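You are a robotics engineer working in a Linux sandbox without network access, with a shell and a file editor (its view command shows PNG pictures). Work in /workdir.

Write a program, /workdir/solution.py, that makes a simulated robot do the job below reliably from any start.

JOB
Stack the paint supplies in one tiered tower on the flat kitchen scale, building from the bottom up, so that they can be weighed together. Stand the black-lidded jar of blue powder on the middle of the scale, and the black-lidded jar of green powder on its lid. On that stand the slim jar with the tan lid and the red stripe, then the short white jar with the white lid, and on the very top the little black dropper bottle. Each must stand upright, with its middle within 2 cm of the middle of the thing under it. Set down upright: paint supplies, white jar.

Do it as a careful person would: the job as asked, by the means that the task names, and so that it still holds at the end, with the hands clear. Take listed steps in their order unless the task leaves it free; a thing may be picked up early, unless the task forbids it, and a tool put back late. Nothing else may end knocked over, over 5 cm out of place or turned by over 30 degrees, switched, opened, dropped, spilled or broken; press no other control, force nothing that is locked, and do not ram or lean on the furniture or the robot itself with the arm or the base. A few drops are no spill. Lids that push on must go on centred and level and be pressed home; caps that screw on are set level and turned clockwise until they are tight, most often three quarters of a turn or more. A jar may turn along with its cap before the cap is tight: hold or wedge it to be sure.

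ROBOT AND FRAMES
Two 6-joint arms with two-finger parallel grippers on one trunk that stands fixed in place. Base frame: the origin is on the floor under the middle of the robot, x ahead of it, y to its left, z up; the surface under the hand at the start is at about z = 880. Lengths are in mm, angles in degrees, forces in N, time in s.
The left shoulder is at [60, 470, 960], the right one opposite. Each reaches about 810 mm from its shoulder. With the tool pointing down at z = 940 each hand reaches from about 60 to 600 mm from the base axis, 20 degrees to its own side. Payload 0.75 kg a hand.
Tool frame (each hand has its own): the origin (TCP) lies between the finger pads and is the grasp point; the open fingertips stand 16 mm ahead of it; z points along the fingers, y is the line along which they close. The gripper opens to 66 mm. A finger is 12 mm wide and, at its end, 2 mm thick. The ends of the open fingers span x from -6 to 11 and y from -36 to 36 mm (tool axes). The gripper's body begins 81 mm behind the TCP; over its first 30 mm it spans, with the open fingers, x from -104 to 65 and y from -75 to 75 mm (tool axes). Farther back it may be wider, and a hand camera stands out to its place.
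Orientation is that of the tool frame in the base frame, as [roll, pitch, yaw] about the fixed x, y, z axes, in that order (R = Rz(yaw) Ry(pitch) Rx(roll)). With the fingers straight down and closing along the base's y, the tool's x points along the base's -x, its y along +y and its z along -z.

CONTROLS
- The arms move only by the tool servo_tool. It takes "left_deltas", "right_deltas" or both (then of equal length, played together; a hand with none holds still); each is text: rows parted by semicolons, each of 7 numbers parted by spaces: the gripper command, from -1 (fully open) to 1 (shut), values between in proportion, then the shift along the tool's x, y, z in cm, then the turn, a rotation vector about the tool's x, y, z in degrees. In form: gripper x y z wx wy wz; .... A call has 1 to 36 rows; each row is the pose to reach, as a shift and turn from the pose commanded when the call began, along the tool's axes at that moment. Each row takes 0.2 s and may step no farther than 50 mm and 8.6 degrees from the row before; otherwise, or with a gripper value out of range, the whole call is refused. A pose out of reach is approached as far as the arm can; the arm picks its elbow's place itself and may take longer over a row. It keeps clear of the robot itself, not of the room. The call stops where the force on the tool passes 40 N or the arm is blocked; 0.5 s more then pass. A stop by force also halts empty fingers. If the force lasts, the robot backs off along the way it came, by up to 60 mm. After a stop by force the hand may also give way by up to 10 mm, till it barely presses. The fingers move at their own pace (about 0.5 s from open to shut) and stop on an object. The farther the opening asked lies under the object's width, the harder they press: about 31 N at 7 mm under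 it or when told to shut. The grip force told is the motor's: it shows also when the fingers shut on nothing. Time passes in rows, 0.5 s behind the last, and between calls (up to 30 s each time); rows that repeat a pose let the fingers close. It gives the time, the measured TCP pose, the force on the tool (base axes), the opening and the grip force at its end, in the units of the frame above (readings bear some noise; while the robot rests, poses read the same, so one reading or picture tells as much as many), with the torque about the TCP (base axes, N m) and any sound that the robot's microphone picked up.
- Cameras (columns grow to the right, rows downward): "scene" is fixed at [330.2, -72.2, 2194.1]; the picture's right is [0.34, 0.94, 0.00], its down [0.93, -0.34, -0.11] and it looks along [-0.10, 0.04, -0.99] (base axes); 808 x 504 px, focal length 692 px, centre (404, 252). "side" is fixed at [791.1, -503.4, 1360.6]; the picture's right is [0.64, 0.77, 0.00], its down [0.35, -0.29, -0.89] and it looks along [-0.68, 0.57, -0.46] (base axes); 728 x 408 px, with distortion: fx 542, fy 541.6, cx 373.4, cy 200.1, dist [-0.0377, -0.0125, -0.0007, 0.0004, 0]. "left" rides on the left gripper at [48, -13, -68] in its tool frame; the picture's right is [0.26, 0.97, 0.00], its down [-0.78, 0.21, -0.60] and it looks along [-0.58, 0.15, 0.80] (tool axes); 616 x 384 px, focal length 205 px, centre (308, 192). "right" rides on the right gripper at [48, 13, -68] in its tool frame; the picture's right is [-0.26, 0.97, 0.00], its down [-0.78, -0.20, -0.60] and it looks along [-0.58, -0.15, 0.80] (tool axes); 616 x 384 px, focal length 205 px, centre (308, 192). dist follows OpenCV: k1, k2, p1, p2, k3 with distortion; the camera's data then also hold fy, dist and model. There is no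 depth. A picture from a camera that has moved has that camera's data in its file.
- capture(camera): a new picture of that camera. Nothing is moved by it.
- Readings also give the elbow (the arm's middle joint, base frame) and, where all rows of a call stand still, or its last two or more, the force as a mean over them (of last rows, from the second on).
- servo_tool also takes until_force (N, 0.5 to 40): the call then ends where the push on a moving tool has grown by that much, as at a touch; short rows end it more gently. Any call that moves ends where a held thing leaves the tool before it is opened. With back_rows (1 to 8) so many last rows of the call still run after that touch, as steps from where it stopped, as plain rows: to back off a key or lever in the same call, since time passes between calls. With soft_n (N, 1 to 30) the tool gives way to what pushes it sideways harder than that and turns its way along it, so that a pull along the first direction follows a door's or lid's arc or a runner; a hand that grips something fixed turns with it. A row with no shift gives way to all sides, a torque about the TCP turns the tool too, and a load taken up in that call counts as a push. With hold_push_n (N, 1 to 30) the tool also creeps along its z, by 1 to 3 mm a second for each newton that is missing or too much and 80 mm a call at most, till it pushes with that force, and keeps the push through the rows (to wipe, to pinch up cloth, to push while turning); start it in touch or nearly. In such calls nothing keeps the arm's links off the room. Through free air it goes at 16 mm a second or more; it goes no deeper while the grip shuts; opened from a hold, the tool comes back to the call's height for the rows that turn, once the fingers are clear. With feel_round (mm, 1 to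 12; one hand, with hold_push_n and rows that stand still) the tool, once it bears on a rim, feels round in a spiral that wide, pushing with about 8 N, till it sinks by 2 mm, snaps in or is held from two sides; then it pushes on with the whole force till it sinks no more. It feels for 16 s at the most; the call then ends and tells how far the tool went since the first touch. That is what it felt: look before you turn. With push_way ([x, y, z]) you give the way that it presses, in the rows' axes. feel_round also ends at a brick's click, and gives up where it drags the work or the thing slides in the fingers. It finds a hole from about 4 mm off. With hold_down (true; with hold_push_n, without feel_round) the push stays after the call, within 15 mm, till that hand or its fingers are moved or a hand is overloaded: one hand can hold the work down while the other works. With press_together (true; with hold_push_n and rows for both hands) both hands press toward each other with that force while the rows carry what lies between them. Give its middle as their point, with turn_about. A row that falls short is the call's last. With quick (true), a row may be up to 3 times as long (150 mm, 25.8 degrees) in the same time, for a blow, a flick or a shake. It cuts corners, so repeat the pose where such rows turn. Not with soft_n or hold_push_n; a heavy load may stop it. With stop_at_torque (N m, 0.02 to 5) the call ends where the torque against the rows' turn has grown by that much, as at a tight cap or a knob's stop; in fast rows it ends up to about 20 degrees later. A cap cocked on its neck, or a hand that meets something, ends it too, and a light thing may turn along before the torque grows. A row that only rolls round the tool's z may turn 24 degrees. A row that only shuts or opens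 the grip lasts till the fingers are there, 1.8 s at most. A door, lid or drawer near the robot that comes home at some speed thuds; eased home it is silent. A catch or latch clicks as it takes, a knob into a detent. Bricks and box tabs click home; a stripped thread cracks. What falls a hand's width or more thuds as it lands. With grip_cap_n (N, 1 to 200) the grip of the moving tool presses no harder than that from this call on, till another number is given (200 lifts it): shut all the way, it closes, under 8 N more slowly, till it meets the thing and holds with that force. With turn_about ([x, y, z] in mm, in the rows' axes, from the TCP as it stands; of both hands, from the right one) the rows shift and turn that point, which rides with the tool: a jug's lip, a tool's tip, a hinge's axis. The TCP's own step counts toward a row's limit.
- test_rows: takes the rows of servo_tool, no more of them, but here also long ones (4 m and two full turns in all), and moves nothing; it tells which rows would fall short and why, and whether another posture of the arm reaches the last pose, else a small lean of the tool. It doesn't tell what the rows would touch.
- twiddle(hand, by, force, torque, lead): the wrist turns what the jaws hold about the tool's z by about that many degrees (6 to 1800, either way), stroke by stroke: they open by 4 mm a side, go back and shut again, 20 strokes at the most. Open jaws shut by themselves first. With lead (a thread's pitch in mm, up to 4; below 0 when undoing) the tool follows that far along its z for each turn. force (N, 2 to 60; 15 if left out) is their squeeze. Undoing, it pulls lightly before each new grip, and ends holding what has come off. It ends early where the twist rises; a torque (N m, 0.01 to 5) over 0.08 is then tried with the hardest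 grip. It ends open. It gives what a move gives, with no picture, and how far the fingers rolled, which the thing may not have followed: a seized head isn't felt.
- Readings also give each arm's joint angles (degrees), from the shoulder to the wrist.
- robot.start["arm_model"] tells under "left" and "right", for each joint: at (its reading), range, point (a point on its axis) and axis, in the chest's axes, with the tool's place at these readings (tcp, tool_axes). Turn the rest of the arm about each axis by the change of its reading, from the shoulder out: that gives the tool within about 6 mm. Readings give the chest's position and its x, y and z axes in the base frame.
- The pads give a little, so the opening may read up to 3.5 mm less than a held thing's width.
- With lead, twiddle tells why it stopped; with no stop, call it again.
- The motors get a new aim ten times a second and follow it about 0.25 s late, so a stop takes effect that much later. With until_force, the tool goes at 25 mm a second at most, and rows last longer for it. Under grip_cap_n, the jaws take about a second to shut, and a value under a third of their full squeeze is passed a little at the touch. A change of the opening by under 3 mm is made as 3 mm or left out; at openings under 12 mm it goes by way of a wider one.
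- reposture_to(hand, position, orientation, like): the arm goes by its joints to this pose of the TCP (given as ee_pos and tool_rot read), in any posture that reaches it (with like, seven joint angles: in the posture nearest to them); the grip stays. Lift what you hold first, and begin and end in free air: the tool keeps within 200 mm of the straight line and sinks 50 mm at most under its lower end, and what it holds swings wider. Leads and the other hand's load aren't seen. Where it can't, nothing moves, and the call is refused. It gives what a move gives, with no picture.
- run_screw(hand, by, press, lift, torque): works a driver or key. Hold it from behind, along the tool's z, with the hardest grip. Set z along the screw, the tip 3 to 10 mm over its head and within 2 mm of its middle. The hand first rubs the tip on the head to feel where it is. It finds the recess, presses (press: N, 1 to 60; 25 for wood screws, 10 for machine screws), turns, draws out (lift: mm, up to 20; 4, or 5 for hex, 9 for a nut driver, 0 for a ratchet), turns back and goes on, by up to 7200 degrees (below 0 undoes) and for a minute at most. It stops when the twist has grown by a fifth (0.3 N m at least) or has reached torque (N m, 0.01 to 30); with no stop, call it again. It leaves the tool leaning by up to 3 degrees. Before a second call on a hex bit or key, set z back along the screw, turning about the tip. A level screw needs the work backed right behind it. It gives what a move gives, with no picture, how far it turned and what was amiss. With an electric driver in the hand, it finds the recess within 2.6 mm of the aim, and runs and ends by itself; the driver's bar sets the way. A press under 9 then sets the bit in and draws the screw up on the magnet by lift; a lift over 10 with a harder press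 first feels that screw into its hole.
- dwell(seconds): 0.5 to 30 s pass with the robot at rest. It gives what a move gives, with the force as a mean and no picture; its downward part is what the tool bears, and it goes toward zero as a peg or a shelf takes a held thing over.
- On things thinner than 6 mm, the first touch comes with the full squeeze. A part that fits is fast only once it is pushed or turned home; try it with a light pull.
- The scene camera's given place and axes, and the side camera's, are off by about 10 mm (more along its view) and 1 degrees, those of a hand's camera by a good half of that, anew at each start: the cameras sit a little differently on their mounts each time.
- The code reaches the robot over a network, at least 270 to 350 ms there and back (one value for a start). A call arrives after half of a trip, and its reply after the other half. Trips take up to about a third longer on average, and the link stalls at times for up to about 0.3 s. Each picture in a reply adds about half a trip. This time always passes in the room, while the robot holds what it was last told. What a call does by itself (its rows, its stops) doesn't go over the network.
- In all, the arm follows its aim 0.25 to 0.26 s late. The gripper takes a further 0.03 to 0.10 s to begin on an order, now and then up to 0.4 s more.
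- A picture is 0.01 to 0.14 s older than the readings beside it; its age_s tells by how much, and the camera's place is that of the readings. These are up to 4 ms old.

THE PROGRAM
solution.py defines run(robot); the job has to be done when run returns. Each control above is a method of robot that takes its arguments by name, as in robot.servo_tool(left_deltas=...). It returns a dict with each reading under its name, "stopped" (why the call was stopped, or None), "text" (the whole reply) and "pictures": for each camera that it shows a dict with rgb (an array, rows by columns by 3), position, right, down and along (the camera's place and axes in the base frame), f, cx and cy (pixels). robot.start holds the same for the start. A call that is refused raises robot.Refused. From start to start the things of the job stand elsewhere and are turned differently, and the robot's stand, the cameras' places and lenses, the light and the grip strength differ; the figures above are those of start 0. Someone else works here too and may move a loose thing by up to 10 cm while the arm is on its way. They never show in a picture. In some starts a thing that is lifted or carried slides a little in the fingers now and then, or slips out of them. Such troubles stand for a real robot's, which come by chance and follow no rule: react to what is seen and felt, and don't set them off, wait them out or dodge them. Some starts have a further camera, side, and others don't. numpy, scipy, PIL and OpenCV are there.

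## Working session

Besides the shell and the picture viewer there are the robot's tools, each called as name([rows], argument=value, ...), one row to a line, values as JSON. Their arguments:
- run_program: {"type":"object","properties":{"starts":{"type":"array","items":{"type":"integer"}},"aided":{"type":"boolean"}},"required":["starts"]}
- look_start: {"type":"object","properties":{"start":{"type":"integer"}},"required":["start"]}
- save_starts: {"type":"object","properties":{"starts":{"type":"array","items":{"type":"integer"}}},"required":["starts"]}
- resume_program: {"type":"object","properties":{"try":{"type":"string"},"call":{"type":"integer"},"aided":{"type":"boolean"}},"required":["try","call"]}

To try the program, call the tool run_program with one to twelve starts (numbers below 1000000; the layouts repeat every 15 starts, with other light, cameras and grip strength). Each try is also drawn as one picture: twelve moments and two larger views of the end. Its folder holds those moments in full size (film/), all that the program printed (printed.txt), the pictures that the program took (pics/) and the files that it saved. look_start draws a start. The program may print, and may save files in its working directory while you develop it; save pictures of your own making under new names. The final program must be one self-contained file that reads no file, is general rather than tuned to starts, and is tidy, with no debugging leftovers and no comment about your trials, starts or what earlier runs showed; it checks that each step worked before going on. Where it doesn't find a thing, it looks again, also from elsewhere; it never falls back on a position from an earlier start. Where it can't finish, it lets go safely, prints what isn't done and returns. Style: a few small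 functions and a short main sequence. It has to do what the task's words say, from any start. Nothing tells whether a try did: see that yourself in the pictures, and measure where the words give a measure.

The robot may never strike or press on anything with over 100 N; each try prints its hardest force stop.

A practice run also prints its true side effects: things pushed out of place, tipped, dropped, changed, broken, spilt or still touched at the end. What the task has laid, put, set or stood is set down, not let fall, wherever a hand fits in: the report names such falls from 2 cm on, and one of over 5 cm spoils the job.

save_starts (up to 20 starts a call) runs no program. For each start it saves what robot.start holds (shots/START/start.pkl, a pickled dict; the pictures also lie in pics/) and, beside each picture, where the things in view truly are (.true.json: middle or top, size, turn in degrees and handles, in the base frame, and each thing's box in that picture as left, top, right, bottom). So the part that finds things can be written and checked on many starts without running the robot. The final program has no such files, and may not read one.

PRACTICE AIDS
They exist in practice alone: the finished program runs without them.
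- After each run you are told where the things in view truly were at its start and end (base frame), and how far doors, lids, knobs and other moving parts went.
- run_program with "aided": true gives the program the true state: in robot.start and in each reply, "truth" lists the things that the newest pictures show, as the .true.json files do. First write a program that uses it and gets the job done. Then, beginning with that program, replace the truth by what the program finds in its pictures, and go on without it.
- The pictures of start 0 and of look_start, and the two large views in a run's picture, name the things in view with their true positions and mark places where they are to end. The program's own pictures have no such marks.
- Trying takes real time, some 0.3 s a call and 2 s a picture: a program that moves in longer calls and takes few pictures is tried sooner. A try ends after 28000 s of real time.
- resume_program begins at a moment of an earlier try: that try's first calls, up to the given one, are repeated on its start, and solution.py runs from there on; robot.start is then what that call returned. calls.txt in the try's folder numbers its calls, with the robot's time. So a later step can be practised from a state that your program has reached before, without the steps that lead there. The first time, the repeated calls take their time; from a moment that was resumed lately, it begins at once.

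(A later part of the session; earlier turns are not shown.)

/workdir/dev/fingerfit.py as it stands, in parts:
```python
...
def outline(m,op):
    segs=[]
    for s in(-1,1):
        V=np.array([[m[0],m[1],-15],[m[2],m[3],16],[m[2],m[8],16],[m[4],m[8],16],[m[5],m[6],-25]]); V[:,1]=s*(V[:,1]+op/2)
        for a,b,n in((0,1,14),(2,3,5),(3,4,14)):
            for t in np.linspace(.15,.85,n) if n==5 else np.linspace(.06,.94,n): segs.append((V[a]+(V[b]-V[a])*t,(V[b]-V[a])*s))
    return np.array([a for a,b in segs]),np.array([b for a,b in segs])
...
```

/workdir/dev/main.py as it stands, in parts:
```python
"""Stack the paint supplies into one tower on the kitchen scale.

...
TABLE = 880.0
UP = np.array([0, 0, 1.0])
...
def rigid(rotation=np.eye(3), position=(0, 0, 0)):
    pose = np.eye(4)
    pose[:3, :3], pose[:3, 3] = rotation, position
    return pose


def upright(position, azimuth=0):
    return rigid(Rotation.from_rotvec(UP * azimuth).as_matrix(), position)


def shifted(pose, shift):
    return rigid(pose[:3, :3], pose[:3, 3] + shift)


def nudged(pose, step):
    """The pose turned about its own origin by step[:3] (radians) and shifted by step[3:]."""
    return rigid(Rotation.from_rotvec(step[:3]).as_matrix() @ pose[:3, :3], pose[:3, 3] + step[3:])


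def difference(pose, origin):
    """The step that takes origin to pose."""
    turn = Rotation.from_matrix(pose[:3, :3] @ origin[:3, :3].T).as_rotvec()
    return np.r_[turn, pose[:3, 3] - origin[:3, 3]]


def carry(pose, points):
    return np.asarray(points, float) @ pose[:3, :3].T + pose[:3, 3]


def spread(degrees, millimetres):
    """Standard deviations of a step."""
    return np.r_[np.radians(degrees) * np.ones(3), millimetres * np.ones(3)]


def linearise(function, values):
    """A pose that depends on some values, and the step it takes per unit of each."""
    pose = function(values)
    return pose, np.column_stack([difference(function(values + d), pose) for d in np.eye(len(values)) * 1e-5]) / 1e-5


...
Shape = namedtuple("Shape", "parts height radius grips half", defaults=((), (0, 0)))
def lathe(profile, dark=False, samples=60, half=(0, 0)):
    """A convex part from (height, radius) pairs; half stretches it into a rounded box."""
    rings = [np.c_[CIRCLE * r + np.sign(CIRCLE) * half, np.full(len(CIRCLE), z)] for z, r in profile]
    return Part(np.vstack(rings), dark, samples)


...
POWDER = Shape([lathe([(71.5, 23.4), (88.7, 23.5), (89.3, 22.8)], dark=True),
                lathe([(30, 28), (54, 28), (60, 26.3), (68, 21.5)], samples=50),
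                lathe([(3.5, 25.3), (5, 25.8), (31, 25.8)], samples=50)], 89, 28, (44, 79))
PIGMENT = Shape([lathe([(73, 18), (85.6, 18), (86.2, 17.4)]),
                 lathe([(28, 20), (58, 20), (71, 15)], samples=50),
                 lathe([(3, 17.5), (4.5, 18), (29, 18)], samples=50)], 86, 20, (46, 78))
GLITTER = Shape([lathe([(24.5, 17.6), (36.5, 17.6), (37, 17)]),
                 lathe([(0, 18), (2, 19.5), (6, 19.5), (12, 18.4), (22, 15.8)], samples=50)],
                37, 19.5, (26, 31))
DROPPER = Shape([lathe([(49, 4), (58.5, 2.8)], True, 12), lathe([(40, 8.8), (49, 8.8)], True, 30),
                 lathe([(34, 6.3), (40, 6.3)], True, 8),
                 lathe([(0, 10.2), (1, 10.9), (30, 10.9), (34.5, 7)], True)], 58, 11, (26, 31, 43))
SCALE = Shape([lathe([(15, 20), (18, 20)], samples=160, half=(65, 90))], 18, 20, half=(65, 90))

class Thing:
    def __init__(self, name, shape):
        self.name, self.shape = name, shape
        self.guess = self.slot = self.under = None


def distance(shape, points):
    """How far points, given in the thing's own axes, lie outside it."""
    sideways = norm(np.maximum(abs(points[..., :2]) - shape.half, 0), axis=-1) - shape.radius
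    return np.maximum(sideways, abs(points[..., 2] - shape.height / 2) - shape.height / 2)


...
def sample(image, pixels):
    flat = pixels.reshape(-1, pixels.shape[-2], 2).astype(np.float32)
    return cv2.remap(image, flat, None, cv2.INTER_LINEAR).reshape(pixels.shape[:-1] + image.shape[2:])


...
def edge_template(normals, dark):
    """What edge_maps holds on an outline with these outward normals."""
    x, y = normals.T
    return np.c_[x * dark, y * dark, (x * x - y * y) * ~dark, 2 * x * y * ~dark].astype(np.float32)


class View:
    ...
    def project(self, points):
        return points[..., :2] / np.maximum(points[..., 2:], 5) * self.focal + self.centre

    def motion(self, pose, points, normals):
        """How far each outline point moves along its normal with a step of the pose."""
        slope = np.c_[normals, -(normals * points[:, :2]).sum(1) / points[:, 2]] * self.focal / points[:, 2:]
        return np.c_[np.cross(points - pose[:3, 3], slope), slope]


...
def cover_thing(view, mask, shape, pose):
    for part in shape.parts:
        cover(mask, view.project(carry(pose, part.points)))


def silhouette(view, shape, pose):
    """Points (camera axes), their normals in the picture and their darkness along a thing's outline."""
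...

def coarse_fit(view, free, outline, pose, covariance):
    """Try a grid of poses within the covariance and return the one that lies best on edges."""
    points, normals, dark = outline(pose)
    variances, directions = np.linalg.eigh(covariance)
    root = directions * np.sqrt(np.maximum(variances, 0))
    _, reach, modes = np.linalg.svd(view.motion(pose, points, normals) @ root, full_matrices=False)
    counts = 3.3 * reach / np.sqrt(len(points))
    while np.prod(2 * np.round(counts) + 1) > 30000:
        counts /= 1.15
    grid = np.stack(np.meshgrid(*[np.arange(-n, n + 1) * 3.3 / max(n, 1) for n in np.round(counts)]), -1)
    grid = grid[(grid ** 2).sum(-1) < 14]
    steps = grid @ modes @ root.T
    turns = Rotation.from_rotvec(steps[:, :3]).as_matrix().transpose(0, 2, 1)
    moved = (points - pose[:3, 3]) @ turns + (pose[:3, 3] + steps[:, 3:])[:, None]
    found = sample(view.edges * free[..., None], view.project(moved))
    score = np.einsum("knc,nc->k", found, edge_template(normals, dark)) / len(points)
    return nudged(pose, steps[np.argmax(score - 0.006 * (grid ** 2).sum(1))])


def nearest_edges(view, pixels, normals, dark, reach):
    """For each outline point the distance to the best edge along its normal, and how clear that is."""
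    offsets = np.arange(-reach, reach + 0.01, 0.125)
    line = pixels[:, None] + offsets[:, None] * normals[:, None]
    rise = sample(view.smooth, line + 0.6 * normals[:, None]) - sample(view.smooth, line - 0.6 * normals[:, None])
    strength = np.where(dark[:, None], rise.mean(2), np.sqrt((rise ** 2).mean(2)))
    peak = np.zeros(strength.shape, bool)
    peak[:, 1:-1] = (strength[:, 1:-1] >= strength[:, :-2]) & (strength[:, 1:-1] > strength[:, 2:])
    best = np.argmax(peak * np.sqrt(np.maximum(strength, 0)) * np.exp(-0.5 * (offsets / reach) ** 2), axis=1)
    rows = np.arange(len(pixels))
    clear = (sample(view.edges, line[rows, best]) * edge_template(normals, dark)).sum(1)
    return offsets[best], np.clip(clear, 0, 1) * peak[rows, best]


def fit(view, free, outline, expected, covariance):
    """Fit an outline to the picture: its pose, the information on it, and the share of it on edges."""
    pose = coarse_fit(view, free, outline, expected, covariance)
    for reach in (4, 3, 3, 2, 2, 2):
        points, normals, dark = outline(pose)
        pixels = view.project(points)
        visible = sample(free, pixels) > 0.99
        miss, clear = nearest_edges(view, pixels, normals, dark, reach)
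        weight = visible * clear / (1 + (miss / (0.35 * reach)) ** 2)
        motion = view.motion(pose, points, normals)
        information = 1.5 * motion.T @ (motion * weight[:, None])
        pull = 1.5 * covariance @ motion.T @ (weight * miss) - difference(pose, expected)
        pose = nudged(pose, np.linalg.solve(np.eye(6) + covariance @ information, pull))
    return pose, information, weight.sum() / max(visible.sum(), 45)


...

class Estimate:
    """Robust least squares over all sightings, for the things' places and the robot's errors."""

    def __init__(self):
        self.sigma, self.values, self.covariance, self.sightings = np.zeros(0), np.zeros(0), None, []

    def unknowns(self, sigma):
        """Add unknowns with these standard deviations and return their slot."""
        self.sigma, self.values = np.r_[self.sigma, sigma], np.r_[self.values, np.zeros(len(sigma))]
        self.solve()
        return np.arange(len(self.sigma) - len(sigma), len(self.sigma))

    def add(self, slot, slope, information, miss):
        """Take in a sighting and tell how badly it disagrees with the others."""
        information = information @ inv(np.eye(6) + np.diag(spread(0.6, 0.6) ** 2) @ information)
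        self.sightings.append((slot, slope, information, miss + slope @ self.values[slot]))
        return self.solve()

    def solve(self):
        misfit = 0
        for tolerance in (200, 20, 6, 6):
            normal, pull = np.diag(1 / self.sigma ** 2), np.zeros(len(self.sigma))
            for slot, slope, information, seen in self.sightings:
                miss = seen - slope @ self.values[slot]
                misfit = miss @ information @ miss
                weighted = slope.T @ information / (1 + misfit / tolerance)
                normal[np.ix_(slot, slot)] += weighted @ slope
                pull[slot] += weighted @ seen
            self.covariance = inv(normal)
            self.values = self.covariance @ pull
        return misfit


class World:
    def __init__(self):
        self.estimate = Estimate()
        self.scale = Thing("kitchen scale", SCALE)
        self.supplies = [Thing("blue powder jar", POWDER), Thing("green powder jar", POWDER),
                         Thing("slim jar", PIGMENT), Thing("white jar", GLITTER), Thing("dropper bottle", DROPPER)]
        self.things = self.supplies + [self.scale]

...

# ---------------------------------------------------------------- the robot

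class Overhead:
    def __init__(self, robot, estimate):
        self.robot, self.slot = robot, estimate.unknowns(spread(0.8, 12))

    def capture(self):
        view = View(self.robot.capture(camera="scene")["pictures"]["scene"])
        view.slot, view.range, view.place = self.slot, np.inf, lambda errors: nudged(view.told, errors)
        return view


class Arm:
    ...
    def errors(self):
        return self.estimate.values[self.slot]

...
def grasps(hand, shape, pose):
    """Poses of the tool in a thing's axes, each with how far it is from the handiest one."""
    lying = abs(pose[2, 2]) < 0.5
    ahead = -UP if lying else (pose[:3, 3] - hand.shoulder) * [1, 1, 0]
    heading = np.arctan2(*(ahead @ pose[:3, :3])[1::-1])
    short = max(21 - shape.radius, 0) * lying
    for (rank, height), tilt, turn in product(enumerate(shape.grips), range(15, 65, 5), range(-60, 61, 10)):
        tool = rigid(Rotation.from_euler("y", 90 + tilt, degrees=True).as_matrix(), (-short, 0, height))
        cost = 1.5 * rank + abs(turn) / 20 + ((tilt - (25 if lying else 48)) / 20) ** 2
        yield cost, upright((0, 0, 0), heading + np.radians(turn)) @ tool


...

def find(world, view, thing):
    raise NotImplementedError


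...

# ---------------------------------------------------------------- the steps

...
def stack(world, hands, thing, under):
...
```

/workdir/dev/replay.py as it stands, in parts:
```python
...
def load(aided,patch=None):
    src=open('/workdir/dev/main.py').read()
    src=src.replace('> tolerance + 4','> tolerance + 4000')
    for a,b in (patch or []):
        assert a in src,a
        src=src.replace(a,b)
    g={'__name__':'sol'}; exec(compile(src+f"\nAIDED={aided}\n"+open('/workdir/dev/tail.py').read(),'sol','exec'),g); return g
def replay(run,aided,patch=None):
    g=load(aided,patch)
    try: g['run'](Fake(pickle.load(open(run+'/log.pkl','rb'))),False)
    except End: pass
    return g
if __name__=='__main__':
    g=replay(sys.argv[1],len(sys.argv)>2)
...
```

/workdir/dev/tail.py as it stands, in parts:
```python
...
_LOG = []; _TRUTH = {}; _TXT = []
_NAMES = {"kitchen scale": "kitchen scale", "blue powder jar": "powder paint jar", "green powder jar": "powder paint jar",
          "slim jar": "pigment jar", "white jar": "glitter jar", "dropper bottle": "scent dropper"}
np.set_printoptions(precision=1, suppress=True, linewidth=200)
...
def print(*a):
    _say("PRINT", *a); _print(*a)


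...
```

View /workdir/dev/m1.png

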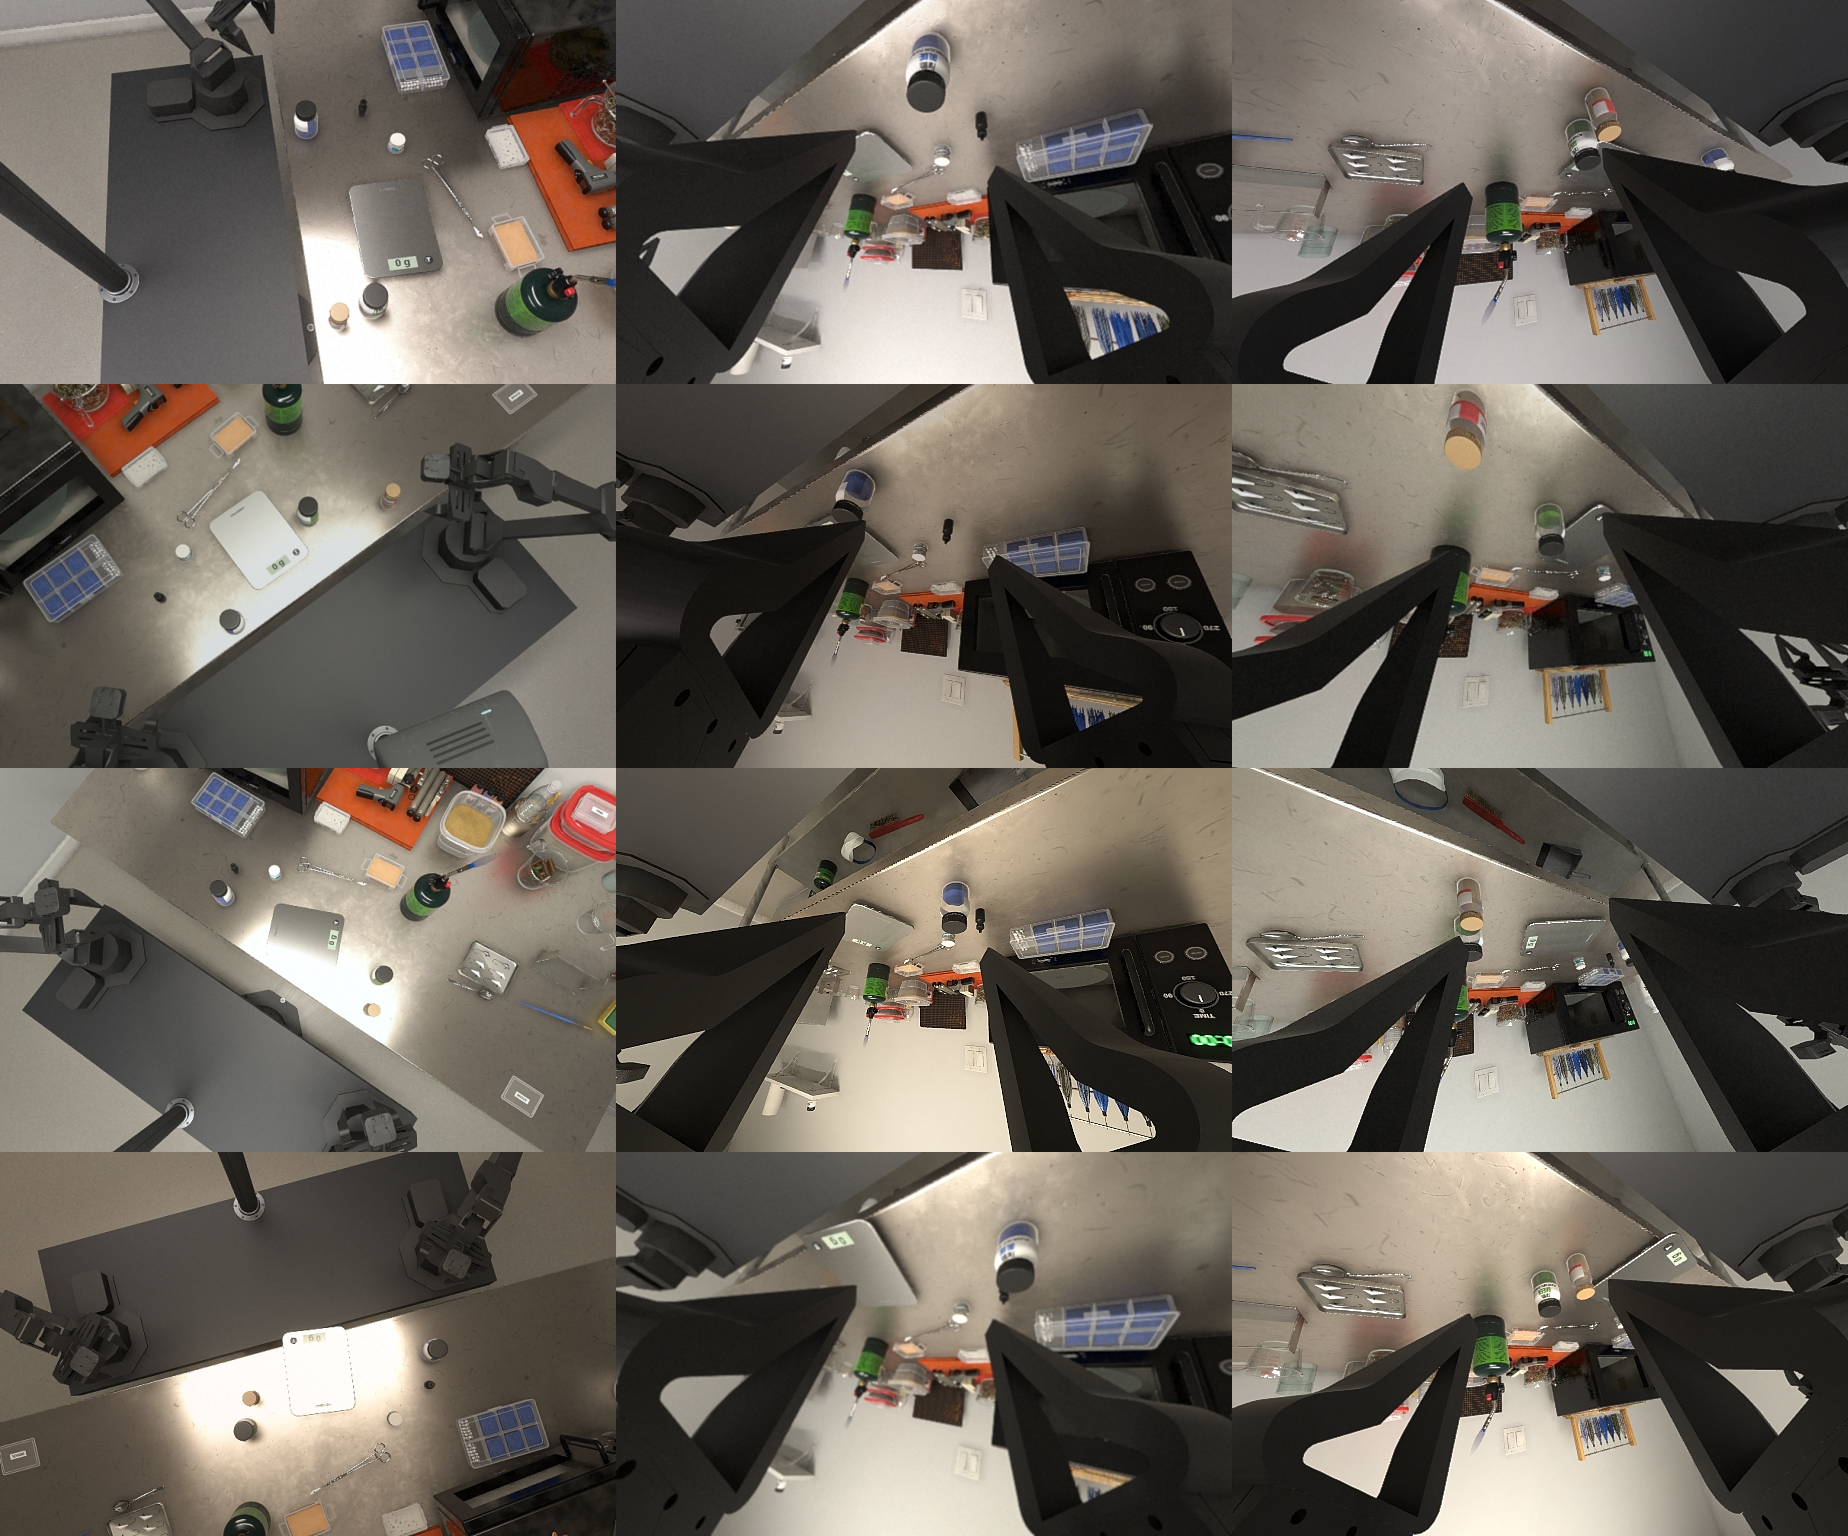

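```bash
cd /workdir && python - <<'E'
s=open('dev/main.py').read()
def between(a,b):
    i=s.index(a); return i,s.index(b,i)
def swap(a,b,new):
    global s
    i,j=between(a,b); s=s[:i]+new+s[j:]
def rep(a,b):
    global s
    assert s.count(a)==1,(s.count(a),a); s=s.replace(a,b)

swap("def coarse_fit(","def nearest_edges(",'''JITTER = np.vstack([np.zeros(6), np.random.default_rng(0).uniform(-1, 1, (24, 6))])


def coarse_fit(view, free, outline, pose, covariance, cells):
    """Try a grid of poses within the covariance, then finer ones round the best: the best pose and its score."""
    points, normals, dark = outline(pose)
    variances, directions = np.linalg.eigh(covariance)
    root = directions * np.sqrt(np.maximum(variances, 0))
    _, reach, modes = np.linalg.svd(view.motion(pose, points, normals) @ root, full_matrices=False)
    counts = 3.3 * reach / np.sqrt(len(points))
    while np.prod(2 * counts.round() + 1) > cells:
        counts /= 1.15
    spacing = 3.3 / np.maximum(counts.round(), 1) * (counts > 0.5)
    grid = np.stack(np.meshgrid(*[np.arange(-n, n + 1) for n in counts.round()]), -1) * spacing
    grid = grid[(grid ** 2).sum(-1) < 14]
    for keep in (len(grid) // 100 + 4, len(grid) // 400 + 2, 1):
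        steps = grid @ modes @ root.T
        turns = Rotation.from_rotvec(steps[:, :3]).as_matrix().transpose(0, 2, 1)
        pixels = view.project((points - pose[:3, 3]) @ turns + (pose[:3, 3] + steps[:, 3:])[:, None])
        scores = np.einsum("knc,nc,kn->k", sample(view.edges, pixels), edge_template(normals, dark), sample(free, pixels))
        best = np.argsort(0.006 * (grid ** 2).sum(1) - scores / len(points))[:keep]
        spacing = spacing / 2
        grid = (grid[best, None] + JITTER * spacing).reshape(-1, 6)
    return nudged(pose, steps[best[0]]), scores[best[0]] / len(points)


''')
rep("    pose = coarse_fit(view, free, outline, expected, covariance)\n","    pose = coarse_fit(view, free, outline, expected, covariance, 30000)[0]\n")

swap("class Thing:","def distance(",'''class Thing:
    """A thing to be found; tint weighs the logarithms of red, green and blue so that its colour stands out."""

    def __init__(self, name, shape, tint=(0, 0, 0)):
        self.name, self.shape, self.tint = name, shape, np.array(tint)
        self.guess = self.slot = self.under = None


''')

swap("class Estimate:","# ---------------------------------------------------------------- the robot",'''class Estimate:
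    """Robust least squares over all sightings, for the things' places and the robot's errors."""

    def __init__(self):
        self.sigma, self.values, self.covariance, self.sightings = np.zeros(0), np.zeros(0), None, {}

    def unknowns(self, sigma):
        """Add unknowns with these standard deviations and return their slot."""
        self.sigma, self.values = np.r_[self.sigma, sigma], np.r_[self.values, np.zeros(len(sigma))]
        self.solve()
        return np.arange(len(self.sigma) - len(sigma), len(self.sigma))

    def add(self, key, slot, slope, information, miss):
        """Take in a sighting and tell how badly it disagrees with the others."""
        information = information @ inv(np.eye(6) + np.diag(spread(0.6, 0.6) ** 2) @ information)
        self.sightings[key] = slot, slope, information, miss + slope @ self.values[slot]
        return self.solve()

    def solve(self):
        misfit = 0
        for tolerance in (200, 20, 6, 6):
            normal, pull = np.diag(1 / self.sigma ** 2), np.zeros(len(self.sigma))
            for slot, slope, information, seen in self.sightings.values():
                miss = seen - slope @ self.values[slot]
                misfit = miss @ information @ miss
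                weighted = slope.T @ information / (1 + misfit / tolerance)
                normal[np.ix_(slot, slot)] += weighted @ slope
                pull[slot] += weighted @ seen
            self.covariance = inv(normal)
            self.values = self.covariance @ pull
        return misfit


class World:
    def __init__(self):
        self.estimate, self.footing = Estimate(), []
        self.scale = Thing("kitchen scale", SCALE)
        self.supplies = [Thing("blue powder jar", POWDER, (0, -1, 1)), Thing("green powder jar", POWDER, (-0.5, 1, -0.5)),
                         Thing("slim jar", PIGMENT, (1, 0, -1)), Thing("white jar", GLITTER, (0, 0.5, 0.5)),
                         Thing("dropper bottle", DROPPER, (0, -0.5, 0))]
        self.things = self.supplies[:2] + [self.scale] + self.supplies[2:]

    def known(self):
        return [thing for thing in self.things if thing.guess is not None]

    def put(self, thing, pose, doubt):
        lean = 3 if lying(pose) else 0.2
        thing.guess = pose
        thing.slot = self.estimate.unknowns(spread([lean, lean, 3], np.array([doubt, doubt, 0.2 + lean / 2])))

    def forget(self, thing):
        thing.guess = thing.under = None

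    def pose(self, thing):
        return nudged(thing.guess, self.estimate.values[thing.slot])

    def top(self, thing):
        return carry(self.pose(thing), UP * thing.shape.height)

    def camera(self, view):
        return view.place(self.estimate.values[view.slot])

    def unhidden(self, view, thing):
        """The view's free pixels without those on supplies in front of this thing, or on any if it is not found."""
        free, camera = view.free.copy(), self.camera(view)
        away = np.inf if thing.guess is None or thing is self.scale else norm(self.top(thing) - camera[:3, 3])
        for other in self.known():
            if other not in (thing, self.scale) and norm(self.top(other) - camera[:3, 3]) < away:
                cover_thing(view, free, other.shape, inv(camera) @ self.pose(other))
        return free

    def sight(self, view, thing, search=2):
        """Evidence for the thing being where it is expected: below zero against, zero if the view cannot tell."""
        key, slot, free = (view, thing.slot[0]), np.r_[view.slot, thing.slot], self.unhidden(view, thing)
        if self.estimate.sightings.pop(key, None):
            self.estimate.solve()
        expected, slope = linearise(lambda v: inv(view.place(v[:-6])) @ nudged(thing.guess, v[-6:]),
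                                    self.estimate.values[slot])
        if not view.shows(free, thing.shape, expected):
            return 0
        covariance = search * slope @ self.estimate.covariance[np.ix_(slot, slot)] @ slope.T + np.diag(spread(0.5, 1.5) ** 2)
        pose, information, support = fit(view, free, lambda p: silhouette(view, thing.shape, p), expected, covariance)
        by_chance = min(0.3 + np.sqrt(np.trace(covariance[3:, 3:])) / 200, 0.55)
        if support < by_chance:
            return min(support - 0.3, 0)
        misfit = self.estimate.add(key, slot, slope, information, difference(pose, expected))
        return support - 0.3 if misfit < 80 else -0.05

    def look(self, views):
        """The summed evidence for each known thing."""
        return {thing: sum(self.sight(view, thing) for view in views) for thing in self.known()}


''')
rep('''def spread(degrees''','''def lying(pose):
    return pose[2, 2] < 0.5


def spread(degrees''')
rep('''    def motion(self, pose''','''    def shows(self, free, shape, pose):
        """Whether enough of the outline of a thing at this pose falls on free pixels."""
        if carry(pose, shape.parts[0].points)[:, 2].min() < 25 or norm(pose[:3, 3]) > self.range:
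            return False
        return sample(free, self.project(silhouette(self, shape, pose)[0])).sum() >= 40

    def motion(self, pose''')
rep('''    lying = abs(pose[2, 2]) < 0.5
    ahead = -UP if lying else''','''    ahead = -UP if lying(pose) else''')
rep("0) * lying\n","0) * lying(pose)\n"); rep("(25 if lying else 48)","(25 if lying(pose) else 48)")

swap("def find(world","# ---------------------------------------------------------------- the steps",'''def stances(shape, fallen):
    """Ways in which a shape may rest at the origin, 30 degrees apart where its turn shows."""
    turns = [upright((0, 0, 0), turn) for turn in np.arange(12) * np.pi / 6]
    if shape is SCALE:
        return [] if fallen else turns[:6]
    on_side = rigid(Rotation.from_euler("y", 90, degrees=True).as_matrix(), (-shape.height / 2, 0, shape.radius))
    return [turn @ on_side for turn in turns] if fallen else turns[:1]


def scan(world, view, thing, fallen):
    """The few poses on the table at which the thing's outline lies best on the view's edges."""
    camera, free, shape, found = world.camera(view), world.unhidden(view, thing), thing.shape, []
    axes = np.kron(np.eye(2), camera[:3, :3])
    covariance = axes.T @ np.diag(spread([0, 0, 6], np.array([20, 20, 0])) ** 2) @ axes
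    for spot, stance in product(product(range(200, 651, 75), range(-600, 601, 75), [TABLE]), stances(shape, fallen)):
        pose = inv(camera) @ shifted(stance, spot)
        if view.shows(free, shape, pose):
            found.append(coarse_fit(view, free, lambda p: silhouette(view, shape, p), pose, covariance, 3000))
    poses = []
    for pose, _ in sorted(found, key=lambda match: -match[1]):
        if len(poses) < 5 and all(norm((camera @ pose - other)[:3, 3]) > 12 for other in poses):
            poses.append(camera @ pose)
    return [raised(world, camera, pose) for pose in poses]


def raised(world, camera, pose):
    """A pose on the table, moved along the line of sight onto the scale if that is in its way."""
    ray = (camera - pose)[:3, 3]
    higher = shifted(pose, ray * SCALE.height / ray[2])
    if world.scale.guess is not None and distance(SCALE, carry(inv(world.pose(world.scale)), (*higher[:2, 3], TABLE))) <= 0:
        return higher
    return pose


def tint(world, view, thing):
    """How strongly the thing's own colour shows within its outline."""
    outside = np.ones_like(view.free)
    cover_thing(view, outside, thing.shape, inv(world.camera(view)) @ world.pose(thing))
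    pixels = view.smooth[world.unhidden(view, thing) > outside]
    return np.percentile(np.log((pixels + 10) / (np.median(view.rgb, (0, 1)) + 10)) @ thing.tint, 93)


def adopt(world, views, source, thing, pose):
    """Take the thing to be where one view suggests, and return the evidence of all views for that."""
    world.put(thing, pose, 40)
    evidence = {source: world.sight(source, thing, search=0)}
    if evidence[source] <= 0:
        return -1
    evidence.update({view: world.sight(view, thing) for view in views if view is not source})
    colours = [tint(world, view, thing) for view in views if evidence[view] > 0]
    return sum(evidence.values()) - (thing.tint.any() and max(colours) < 0.25)


def find(world, views, thing):
    """Search the views for a thing, standing or fallen, and keep the place that they agree on best."""
    before, trials = dict(vars(world.estimate)), [(0.3, None, None)]
    for fallen, source in product((False, True), views):
        if max(trial[0] for trial in trials) > 0.55:
            break
        for pose in scan(world, source, thing, fallen):
            world.estimate.sightings = dict(before["sightings"])
            trials.append((adopt(world, views, source, thing, pose), source, pose))
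            vars(world.estimate).update(before)
            world.forget(thing)
    _, source, pose = max(trials, key=lambda trial: trial[0])
    if source:
        adopt(world, views, source, thing, pose)


def survey(world, overhead, hands):
    """Make sure of where every thing stands."""
    views = [camera.capture() for camera in (overhead, *hands)]
    for thing, evidence in world.look(views).items():
        if evidence < 0 and not thing.under:
            world.forget(thing)
    for thing in world.things:
        if thing.guess is None:
            find(world, views, thing)
    world.look(views)


''')
open('dev/main.py','w').write(s)
E
cat > dev/findtest.py <<'E'
"""first survey on logged pictures; prints candidates against the truth"""
import sys,pickle,json,time,re,numpy as np; sys.path.insert(0,'/workdir/dev')
import replay as RP
from numpy.linalg import norm
def first(run):
    L=pickle.load(open(run+'/log.pkl','rb'))
    if isinstance(L[0],dict): return L[0],{c:L[i] for i,c in ((1,'scene'),(2,'left'),(3,'right'))}
    caps={}
    for n,kw,r in L:
        if n=='capture': caps.setdefault(kw['camera'],r)
    return L[0][2],caps
class R:
    def __init__(s,start,caps): s.start=start; s.caps=caps
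    def capture(s,camera): return s.caps[camera]
def setup(run,patch=None):
    src=open('/workdir/dev/main.py').read()
    for a,b in patch or []: assert a in src,a; src=src.replace(a,b)
    g={'__name__':'sol'}; exec(compile(src,'sol','exec'),g)
    start,caps=first(run); robot=R(start,caps); w=g['World'](); o=g['Overhead'](robot,w.estimate); hands=[g['Hand'](robot,s,w.estimate) for s in ('left','right')]
    for h in hands: h.joints=np.r_[np.radians(48),h.DRAWN_IN]
    T=caps['scene'].get('truth') or json.load(open('/workdir/shots/%s/pics/000_scene.true.json'%re.search(r'start(\d+)',run).group(1)))
    return g,w,o,hands,T
NAMES={"kitchen scale":"kitchen scale","blue powder jar":"powder paint jar","green powder jar":"powder paint jar","slim jar":"pigment jar","white jar":"glitter jar","dropper bottle":"scent dropper"}
def true(T,thing):
    c=[t for t in T if t['name']==NAMES[thing.name]]
    return np.array(max(c,key=lambda t:t['centre'][1]*(1 if 'blue' in thing.name else -1))['centre'][:2]) if c else np.zeros(2)
if __name__=='__main__':
  for run in sys.argv[1:]:
    g,w,o,hands,T=setup(run); A=g['adopt']; Tn=g['tint']; S=g['World'].sight; rec=[]; cur={}
    def tint(*a): r=Tn(*a); cur.setdefault('t',[]).append(r); return r
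    def sight(*a,**k): r=S(*a,**k); cur.setdefault('s',[]).append(r); return r
    def adopt(world,views,source,thing,pose):
        cur.clear(); r=A(world,views,source,thing,pose); rec.append((thing,r,norm(world.pose(thing)[:2,3]-true(T,thing)),views.index(source),pose[2,2]<.5,list(cur.get('s',[])),list(cur.get('t',[])),world.pose(thing)[:2,3])); return r
    g['adopt']=adopt; g['tint']=tint; g['World'].sight=sight
    t0=time.time(); g['survey'](w,o,hands); print('==',run[5:],'%.0fs'%(time.time()-t0))
    f=lambda v:' '.join('%.2f'%x for x in v)
    for th in w.things:
        rs=[r for r in rec if r[0] is th]; good=max([r for r in rs if r[2]<45],key=lambda r:r[1],default=None); bad=max([r for r in rs if r[2]>=45],key=lambda r:r[1],default=None)
        d=lambda r:'none' if r is None else f'{r[1]:5.2f} v{r[3]}{"L" if r[4] else ""} [{f(r[5])}] t[{f(r[6])}]'
        e='LOST' if th.guess is None else '%.0f'%norm(w.pose(th)[:2,3]-true(T,th))
        print(f'  {th.name[:5]} err {e:4} n{len(rs):2} true {d(good):48} | false {d(bad) if bad and bad[1]>-.6 else ""}',bad[7].round() if bad and bad[1]>.1 else '',flush=True)
E
export OMP_NUM_THREADS=1 OPENBLAS_NUM_THREADS=1; (python dev/findtest.py runs/006_start{0,1,2} > /tmp/f1 & python dev/findtest.py runs/006_start{3,4,5} >/tmp/f2; wait) 2>&1 | tail; cat /tmp/f1 /tmp/f2
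```

```text
== 006_start0 108s
  blue  err 12   n 6 true  0.76 v0 [0.32 0.44 0.00] t[0.06 0.42]           | false -0.11 v0 [0.44 0.00 0.44] t[0.01 0.05] 
  green err LOST n30 true -0.09 v0 [0.46 0.00 0.45] t[0.03 0.16]           | false  
  kitch err 491  n16 true  0.37 v1 [0.38 -0.00 0.00] t[0.00]               | false  0.44 v0 [0.05 0.39 0.00] t[0.00 0.00] [607. 375.]
  slim  err 14   n31 true  0.40 v2 [0.14 0.25 0.00] t[0.24 0.30]           | false  
  white err LOST n30 true  0.29 v0 [0.29 -0.00 0.00] t[0.88]               | false  0.22 v0L [0.19 0.03 0.00] t[0.26 0.56] [556. 440.]
  dropp err 13   n 6 true  0.88 v0 [0.51 0.38 0.00] t[0.30 0.41]           | false  
== 006_start1 86s
  blue  err 1    n 6 true  0.96 v0 [0.45 0.51 0.00] t[0.27 0.16]           | false -0.14 v0 [0.41 0.00 0.44] t[0.01 0.07] 
  green err LOST n30 true -0.12 v0 [0.42 0.00 0.46] t[0.05 0.11]           | false  0.05 v2L [0.05 -0.00 0.00] t[0.30] 
  kitch err 494  n16 true  0.48 v0 [0.24 0.25 0.00] t[0.00 0.00]           | false  0.54 v0 [0.22 0.32 0.00] t[0.00 0.00] [584. 484.]
  slim  err 8    n 6 true  0.58 v0 [0.26 0.00 0.33] t[0.22 0.36]           | false  
  white err 3    n31 true  0.47 v0 [0.42 0.06 0.00] t[0.82 1.08]           | false  0.15 v0L [0.12 0.03 0.00] t[0.30 0.67] [536. 404.]
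  dropp err 2    n31 true  0.54 v0 [0.20 0.34 0.00] t[0.49 0.40]           | false  0.41 v2L [0.19 0.22 0.00] t[0.03 0.51] [375. -90.]
== 006_start2 98s
  blue  err 10   n 6 true  0.79 v0 [0.37 0.43 0.00] t[0.04 0.25]           | false -0.22 v0 [0.43 0.00 0.35] t[0.02 0.06] 
  green err LOST n30 true -0.24 v0 [0.42 0.00 0.34] t[0.05 0.19]           | false  
  kitch err 10   n16 true  0.52 v1 [0.30 0.22 0.00] t[0.00 0.00]           | false  0.22 v1 [0.22 0.00 0.00] t[0.00] [645. 513.]
  slim  err 4    n31 true  0.44 v0 [0.13 0.00 0.30] t[0.38 0.31]           | false  0.00 v0L [0.07 0.00 -0.07] t[0.33] 
  white err 11   n31 true  0.32 v0 [0.32 0.00 0.00] t[1.02]                | false  0.31 v0 [0.31 0.00 0.00] t[0.82] [ 409. -177.]
  dropp err 11   n 6 true  0.97 v0 [0.59 0.37 0.00] t[0.27 0.37]           | false  
== 006_start3 77s
  blue  err 3    n 6 true  0.71 v0 [0.21 0.50 0.00] t[0.13 0.39]           | false -0.44 v0 [0.24 0.00 0.33] t[0.02 0.07] 
  green err LOST n30 true -0.42 v0 [0.24 0.00 0.34] t[0.04 0.17]           | false  
  kitch err 7    n 6 true  0.72 v0 [0.42 0.30 0.00] t[0.00 0.00]           | false  0.60 v0 [0.28 0.32 0.00] t[0.00 0.00] [589. 480.]
  slim  err 9    n31 true  0.41 v2 [0.14 0.23 0.04] t[0.29 0.43 0.59]      | false  
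  white err 4    n31 true  0.52 v1 [0.11 0.41 0.00] t[0.86 1.16]           | false  0.20 v1L [0.08 0.12 0.00] t[0.27 0.60] [577. 542.]
  dropp err 2    n 6 true  0.60 v0 [0.14 0.46 0.00] t[0.47 0.41]           | false  0.08 v0 [0.08 0.00 0.00] t[0.52] 
== 006_start4 69s
  blue  err 5    n 6 true  0.83 v0 [0.47 0.36 0.00] t[0.05 0.38]           | false -0.08 v0 [0.48 0.00 0.44] t[-0.00 0.05] 
  green err 6    n 6 true  0.90 v0 [0.47 0.00 0.43] t[0.13 0.27]           | false  
  kitch err 7    n 6 true  0.66 v0 [0.27 0.24 0.15] t[0.00 0.00 0.00]      | false  0.32 v0 [0.10 0.23 0.00] t[0.00 0.00] [584. 369.]
  slim  err 5    n31 true  0.49 v0 [0.22 0.00 0.27] t[0.37 0.59]           | false -0.11 v2 [0.03 -0.14 0.00] t[1.23] 
  white err LOST n30 true  0.25 v1 [0.10 0.15 0.00] t[0.83 1.11]           | false  0.21 v0L [0.21 0.00 0.00] t[0.30] [552. 330.]
  dropp err 9    n 6 true  0.97 v0 [0.48 0.49 0.00] t[0.41 0.41]           | false  
== 006_start5 88s
  blue  err 7    n 6 true  0.78 v0 [0.29 0.49 0.00] t[0.27 0.27]           | false -0.24 v0 [0.45 0.00 0.32] t[0.04 0.07] 
  green err LOST n30 true -0.23 v0 [0.45 0.00 0.32] t[0.04 0.07]           | false  
  kitch err 6    n 6 true  0.78 v0 [0.20 0.23 0.34] t[0.00 0.00 0.00]      | false  0.18 v0 [0.05 0.14 0.00] t[0.00 0.00] [314. 165.]
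  slim  err 6    n31 true  0.53 v0 [0.26 0.00 0.27] t[0.30 0.42]           | false  0.05 v2L [0.11 -0.06 0.00] t[0.36] 
  white err 8    n31 true  0.37 v1 [0.19 0.18 0.00] t[1.04 1.05]           | false  0.29 v2 [0.20 0.10 0.00] t[0.91 1.00] [ 451. -141.]
  dropp err 8    n 6 true  1.02 v0 [0.50 0.53 0.00] t[0.38 0.49]           | false  
```

```bash
cd /workdir && cat > dev/crops.py <<'E'
"""crops of the true things (fitted) in the first survey views"""
import sys,numpy as np,cv2; sys.path.insert(0,'/workdir/dev')
import findtest as F
name=sys.argv[1]; tiles=[]
for run in sys.argv[2:]:
    g,w,o,hands,T=F.setup(run); views=[c.capture() for c in (o,*hands)]
    for th in w.things:
        c=[t for t in T if t['name']==F.NAMES[th.name]]
        if c:
            t=max(c,key=lambda t:t['centre'][1]*(1 if 'blue' in th.name else -1)); w.put(th,g['upright']((*t['centre'][:2],880),np.radians(t['yaw'])),1)
    w.look(views); w.look(views)
    th=[t for t in w.things if name in t.name][0]
    for v in views:
        e=w.sight(v,th)
        if not e: continue
        p=np.linalg.inv(w.camera(v))@w.pose(th); px=v.project(g['silhouette'](v,th.shape,p)[0]); c=(px.min(0)+px.max(0))/2; z=150/(np.ptp(px,axis=0).max()+8); sg=1 if v is views[0] else -1
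        A=np.array([[sg*z,0,80-sg*z*c[0]],[0,sg*z,80-sg*z*c[1]]]); im=cv2.warpAffine(v.rgb[...,::-1].astype(np.uint8),A,(160,160),flags=cv2.INTER_CUBIC); im2=im.copy()
        for q in px@A[:,:2].T+A[:,2]: cv2.circle(im2,tuple(int(x*16) for x in q),12,(0,255,0),-1,cv2.LINE_AA,4)
        cv2.putText(im2,'%s v%d %.2f'%(run.split('start')[1],views.index(v),e+.3),(2,12),0,.45,(0,0,255),1); tiles.append(np.vstack([im,im2]))
while len(tiles)%12: tiles.append(0*tiles[0])
cv2.imwrite('/workdir/dev/m1.png',np.vstack([np.hstack(tiles[i:i+12]) for i in range(0,len(tiles),12)]))
E
export OMP_NUM_THREADS=1 OPENBLAS_NUM_THREADS=1; python dev/crops.py white runs/006_start{0,1,2,3,4,5,6,7,8,9,10,11}
```

```text
(no output)
```

View /workdir/dev/m1.png

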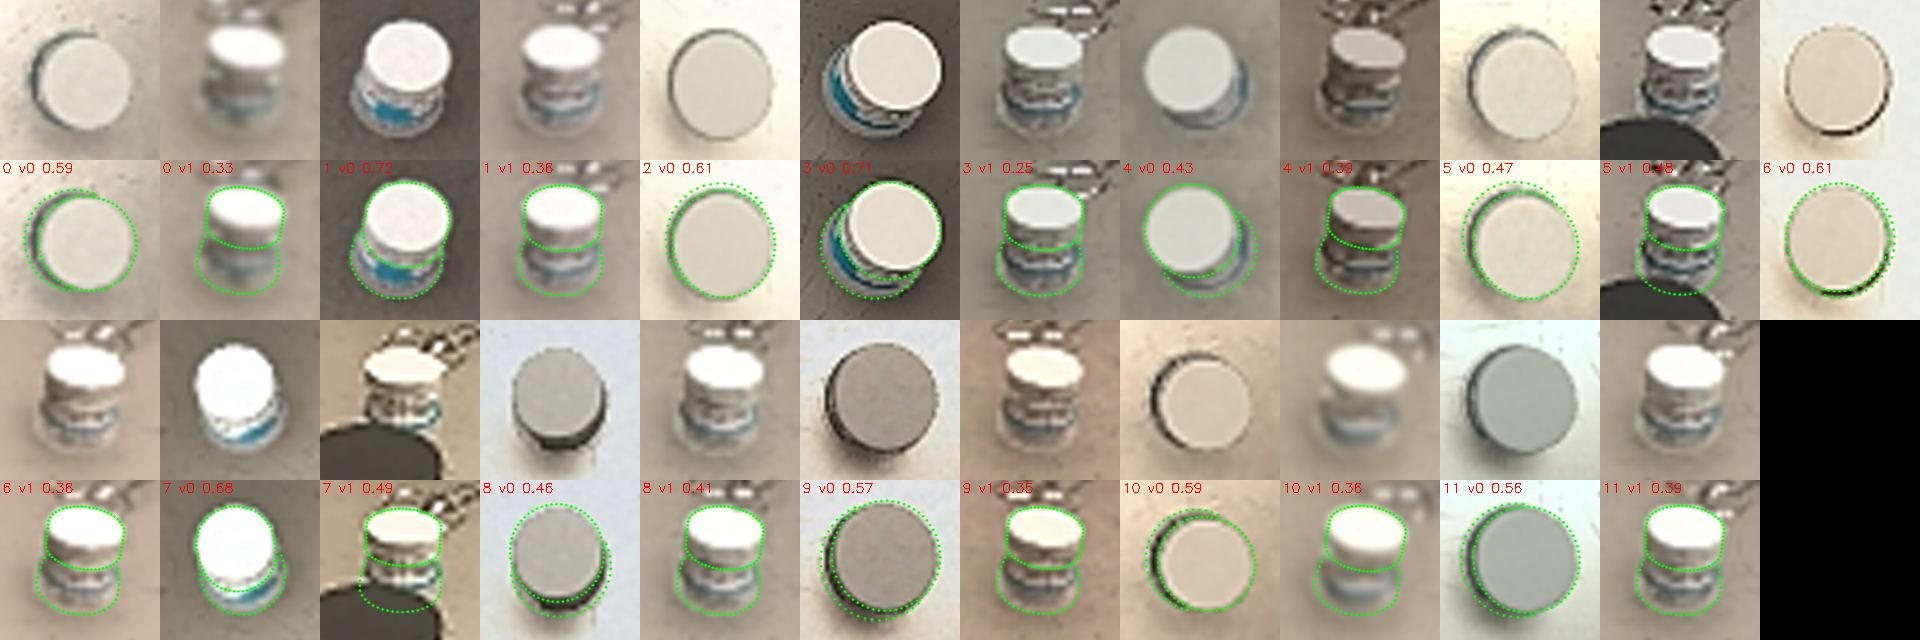

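```bash
cd /workdir && python - <<'E'
s=open('dev/main.py').read()
a='''GLITTER = Shape([lathe([(24.5, 17.6), (36.5, 17.6), (37, 17)]),
                 lathe([(0, 18), (2, 19.5), (6, 19.5), (12, 18.4), (22, 15.8)], samples=50)],'''
b='''GLITTER = Shape([lathe([(36.5, 17.5), (37, 17)]), lathe([(24.5, 17.6), (36, 17.6)], samples=50),
                 lathe([(0, 18), (2, 19.5), (6, 19.5), (12, 18.4), (22, 15.8)], samples=50)],'''
assert a in s; open('dev/main.py','w').write(s.replace(a,b))
E
export OMP_NUM_THREADS=1 OPENBLAS_NUM_THREADS=1; R="runs/006_start0 runs/006_start1 runs/006_start2 runs/006_start3 runs/006_start4 runs/006_start5 runs/006_start6 runs/006_start7 runs/006_start8 runs/006_start9 runs/006_start10 runs/006_start11"; python dev/crops.py white $R; cp dev/m1.png dev/m2.png;  python dev/crops.py slim $R; cp dev/m1.png dev/m3.png; python -c "
import cv2,numpy as np
a=cv2.imread('dev/m2.png');b=cv2.imread('dev/m3.png'); cv2.imwrite('dev/m1.png',np.vstack([a[160:320],a[480:640],b]))"
```

```text
(no output)
```

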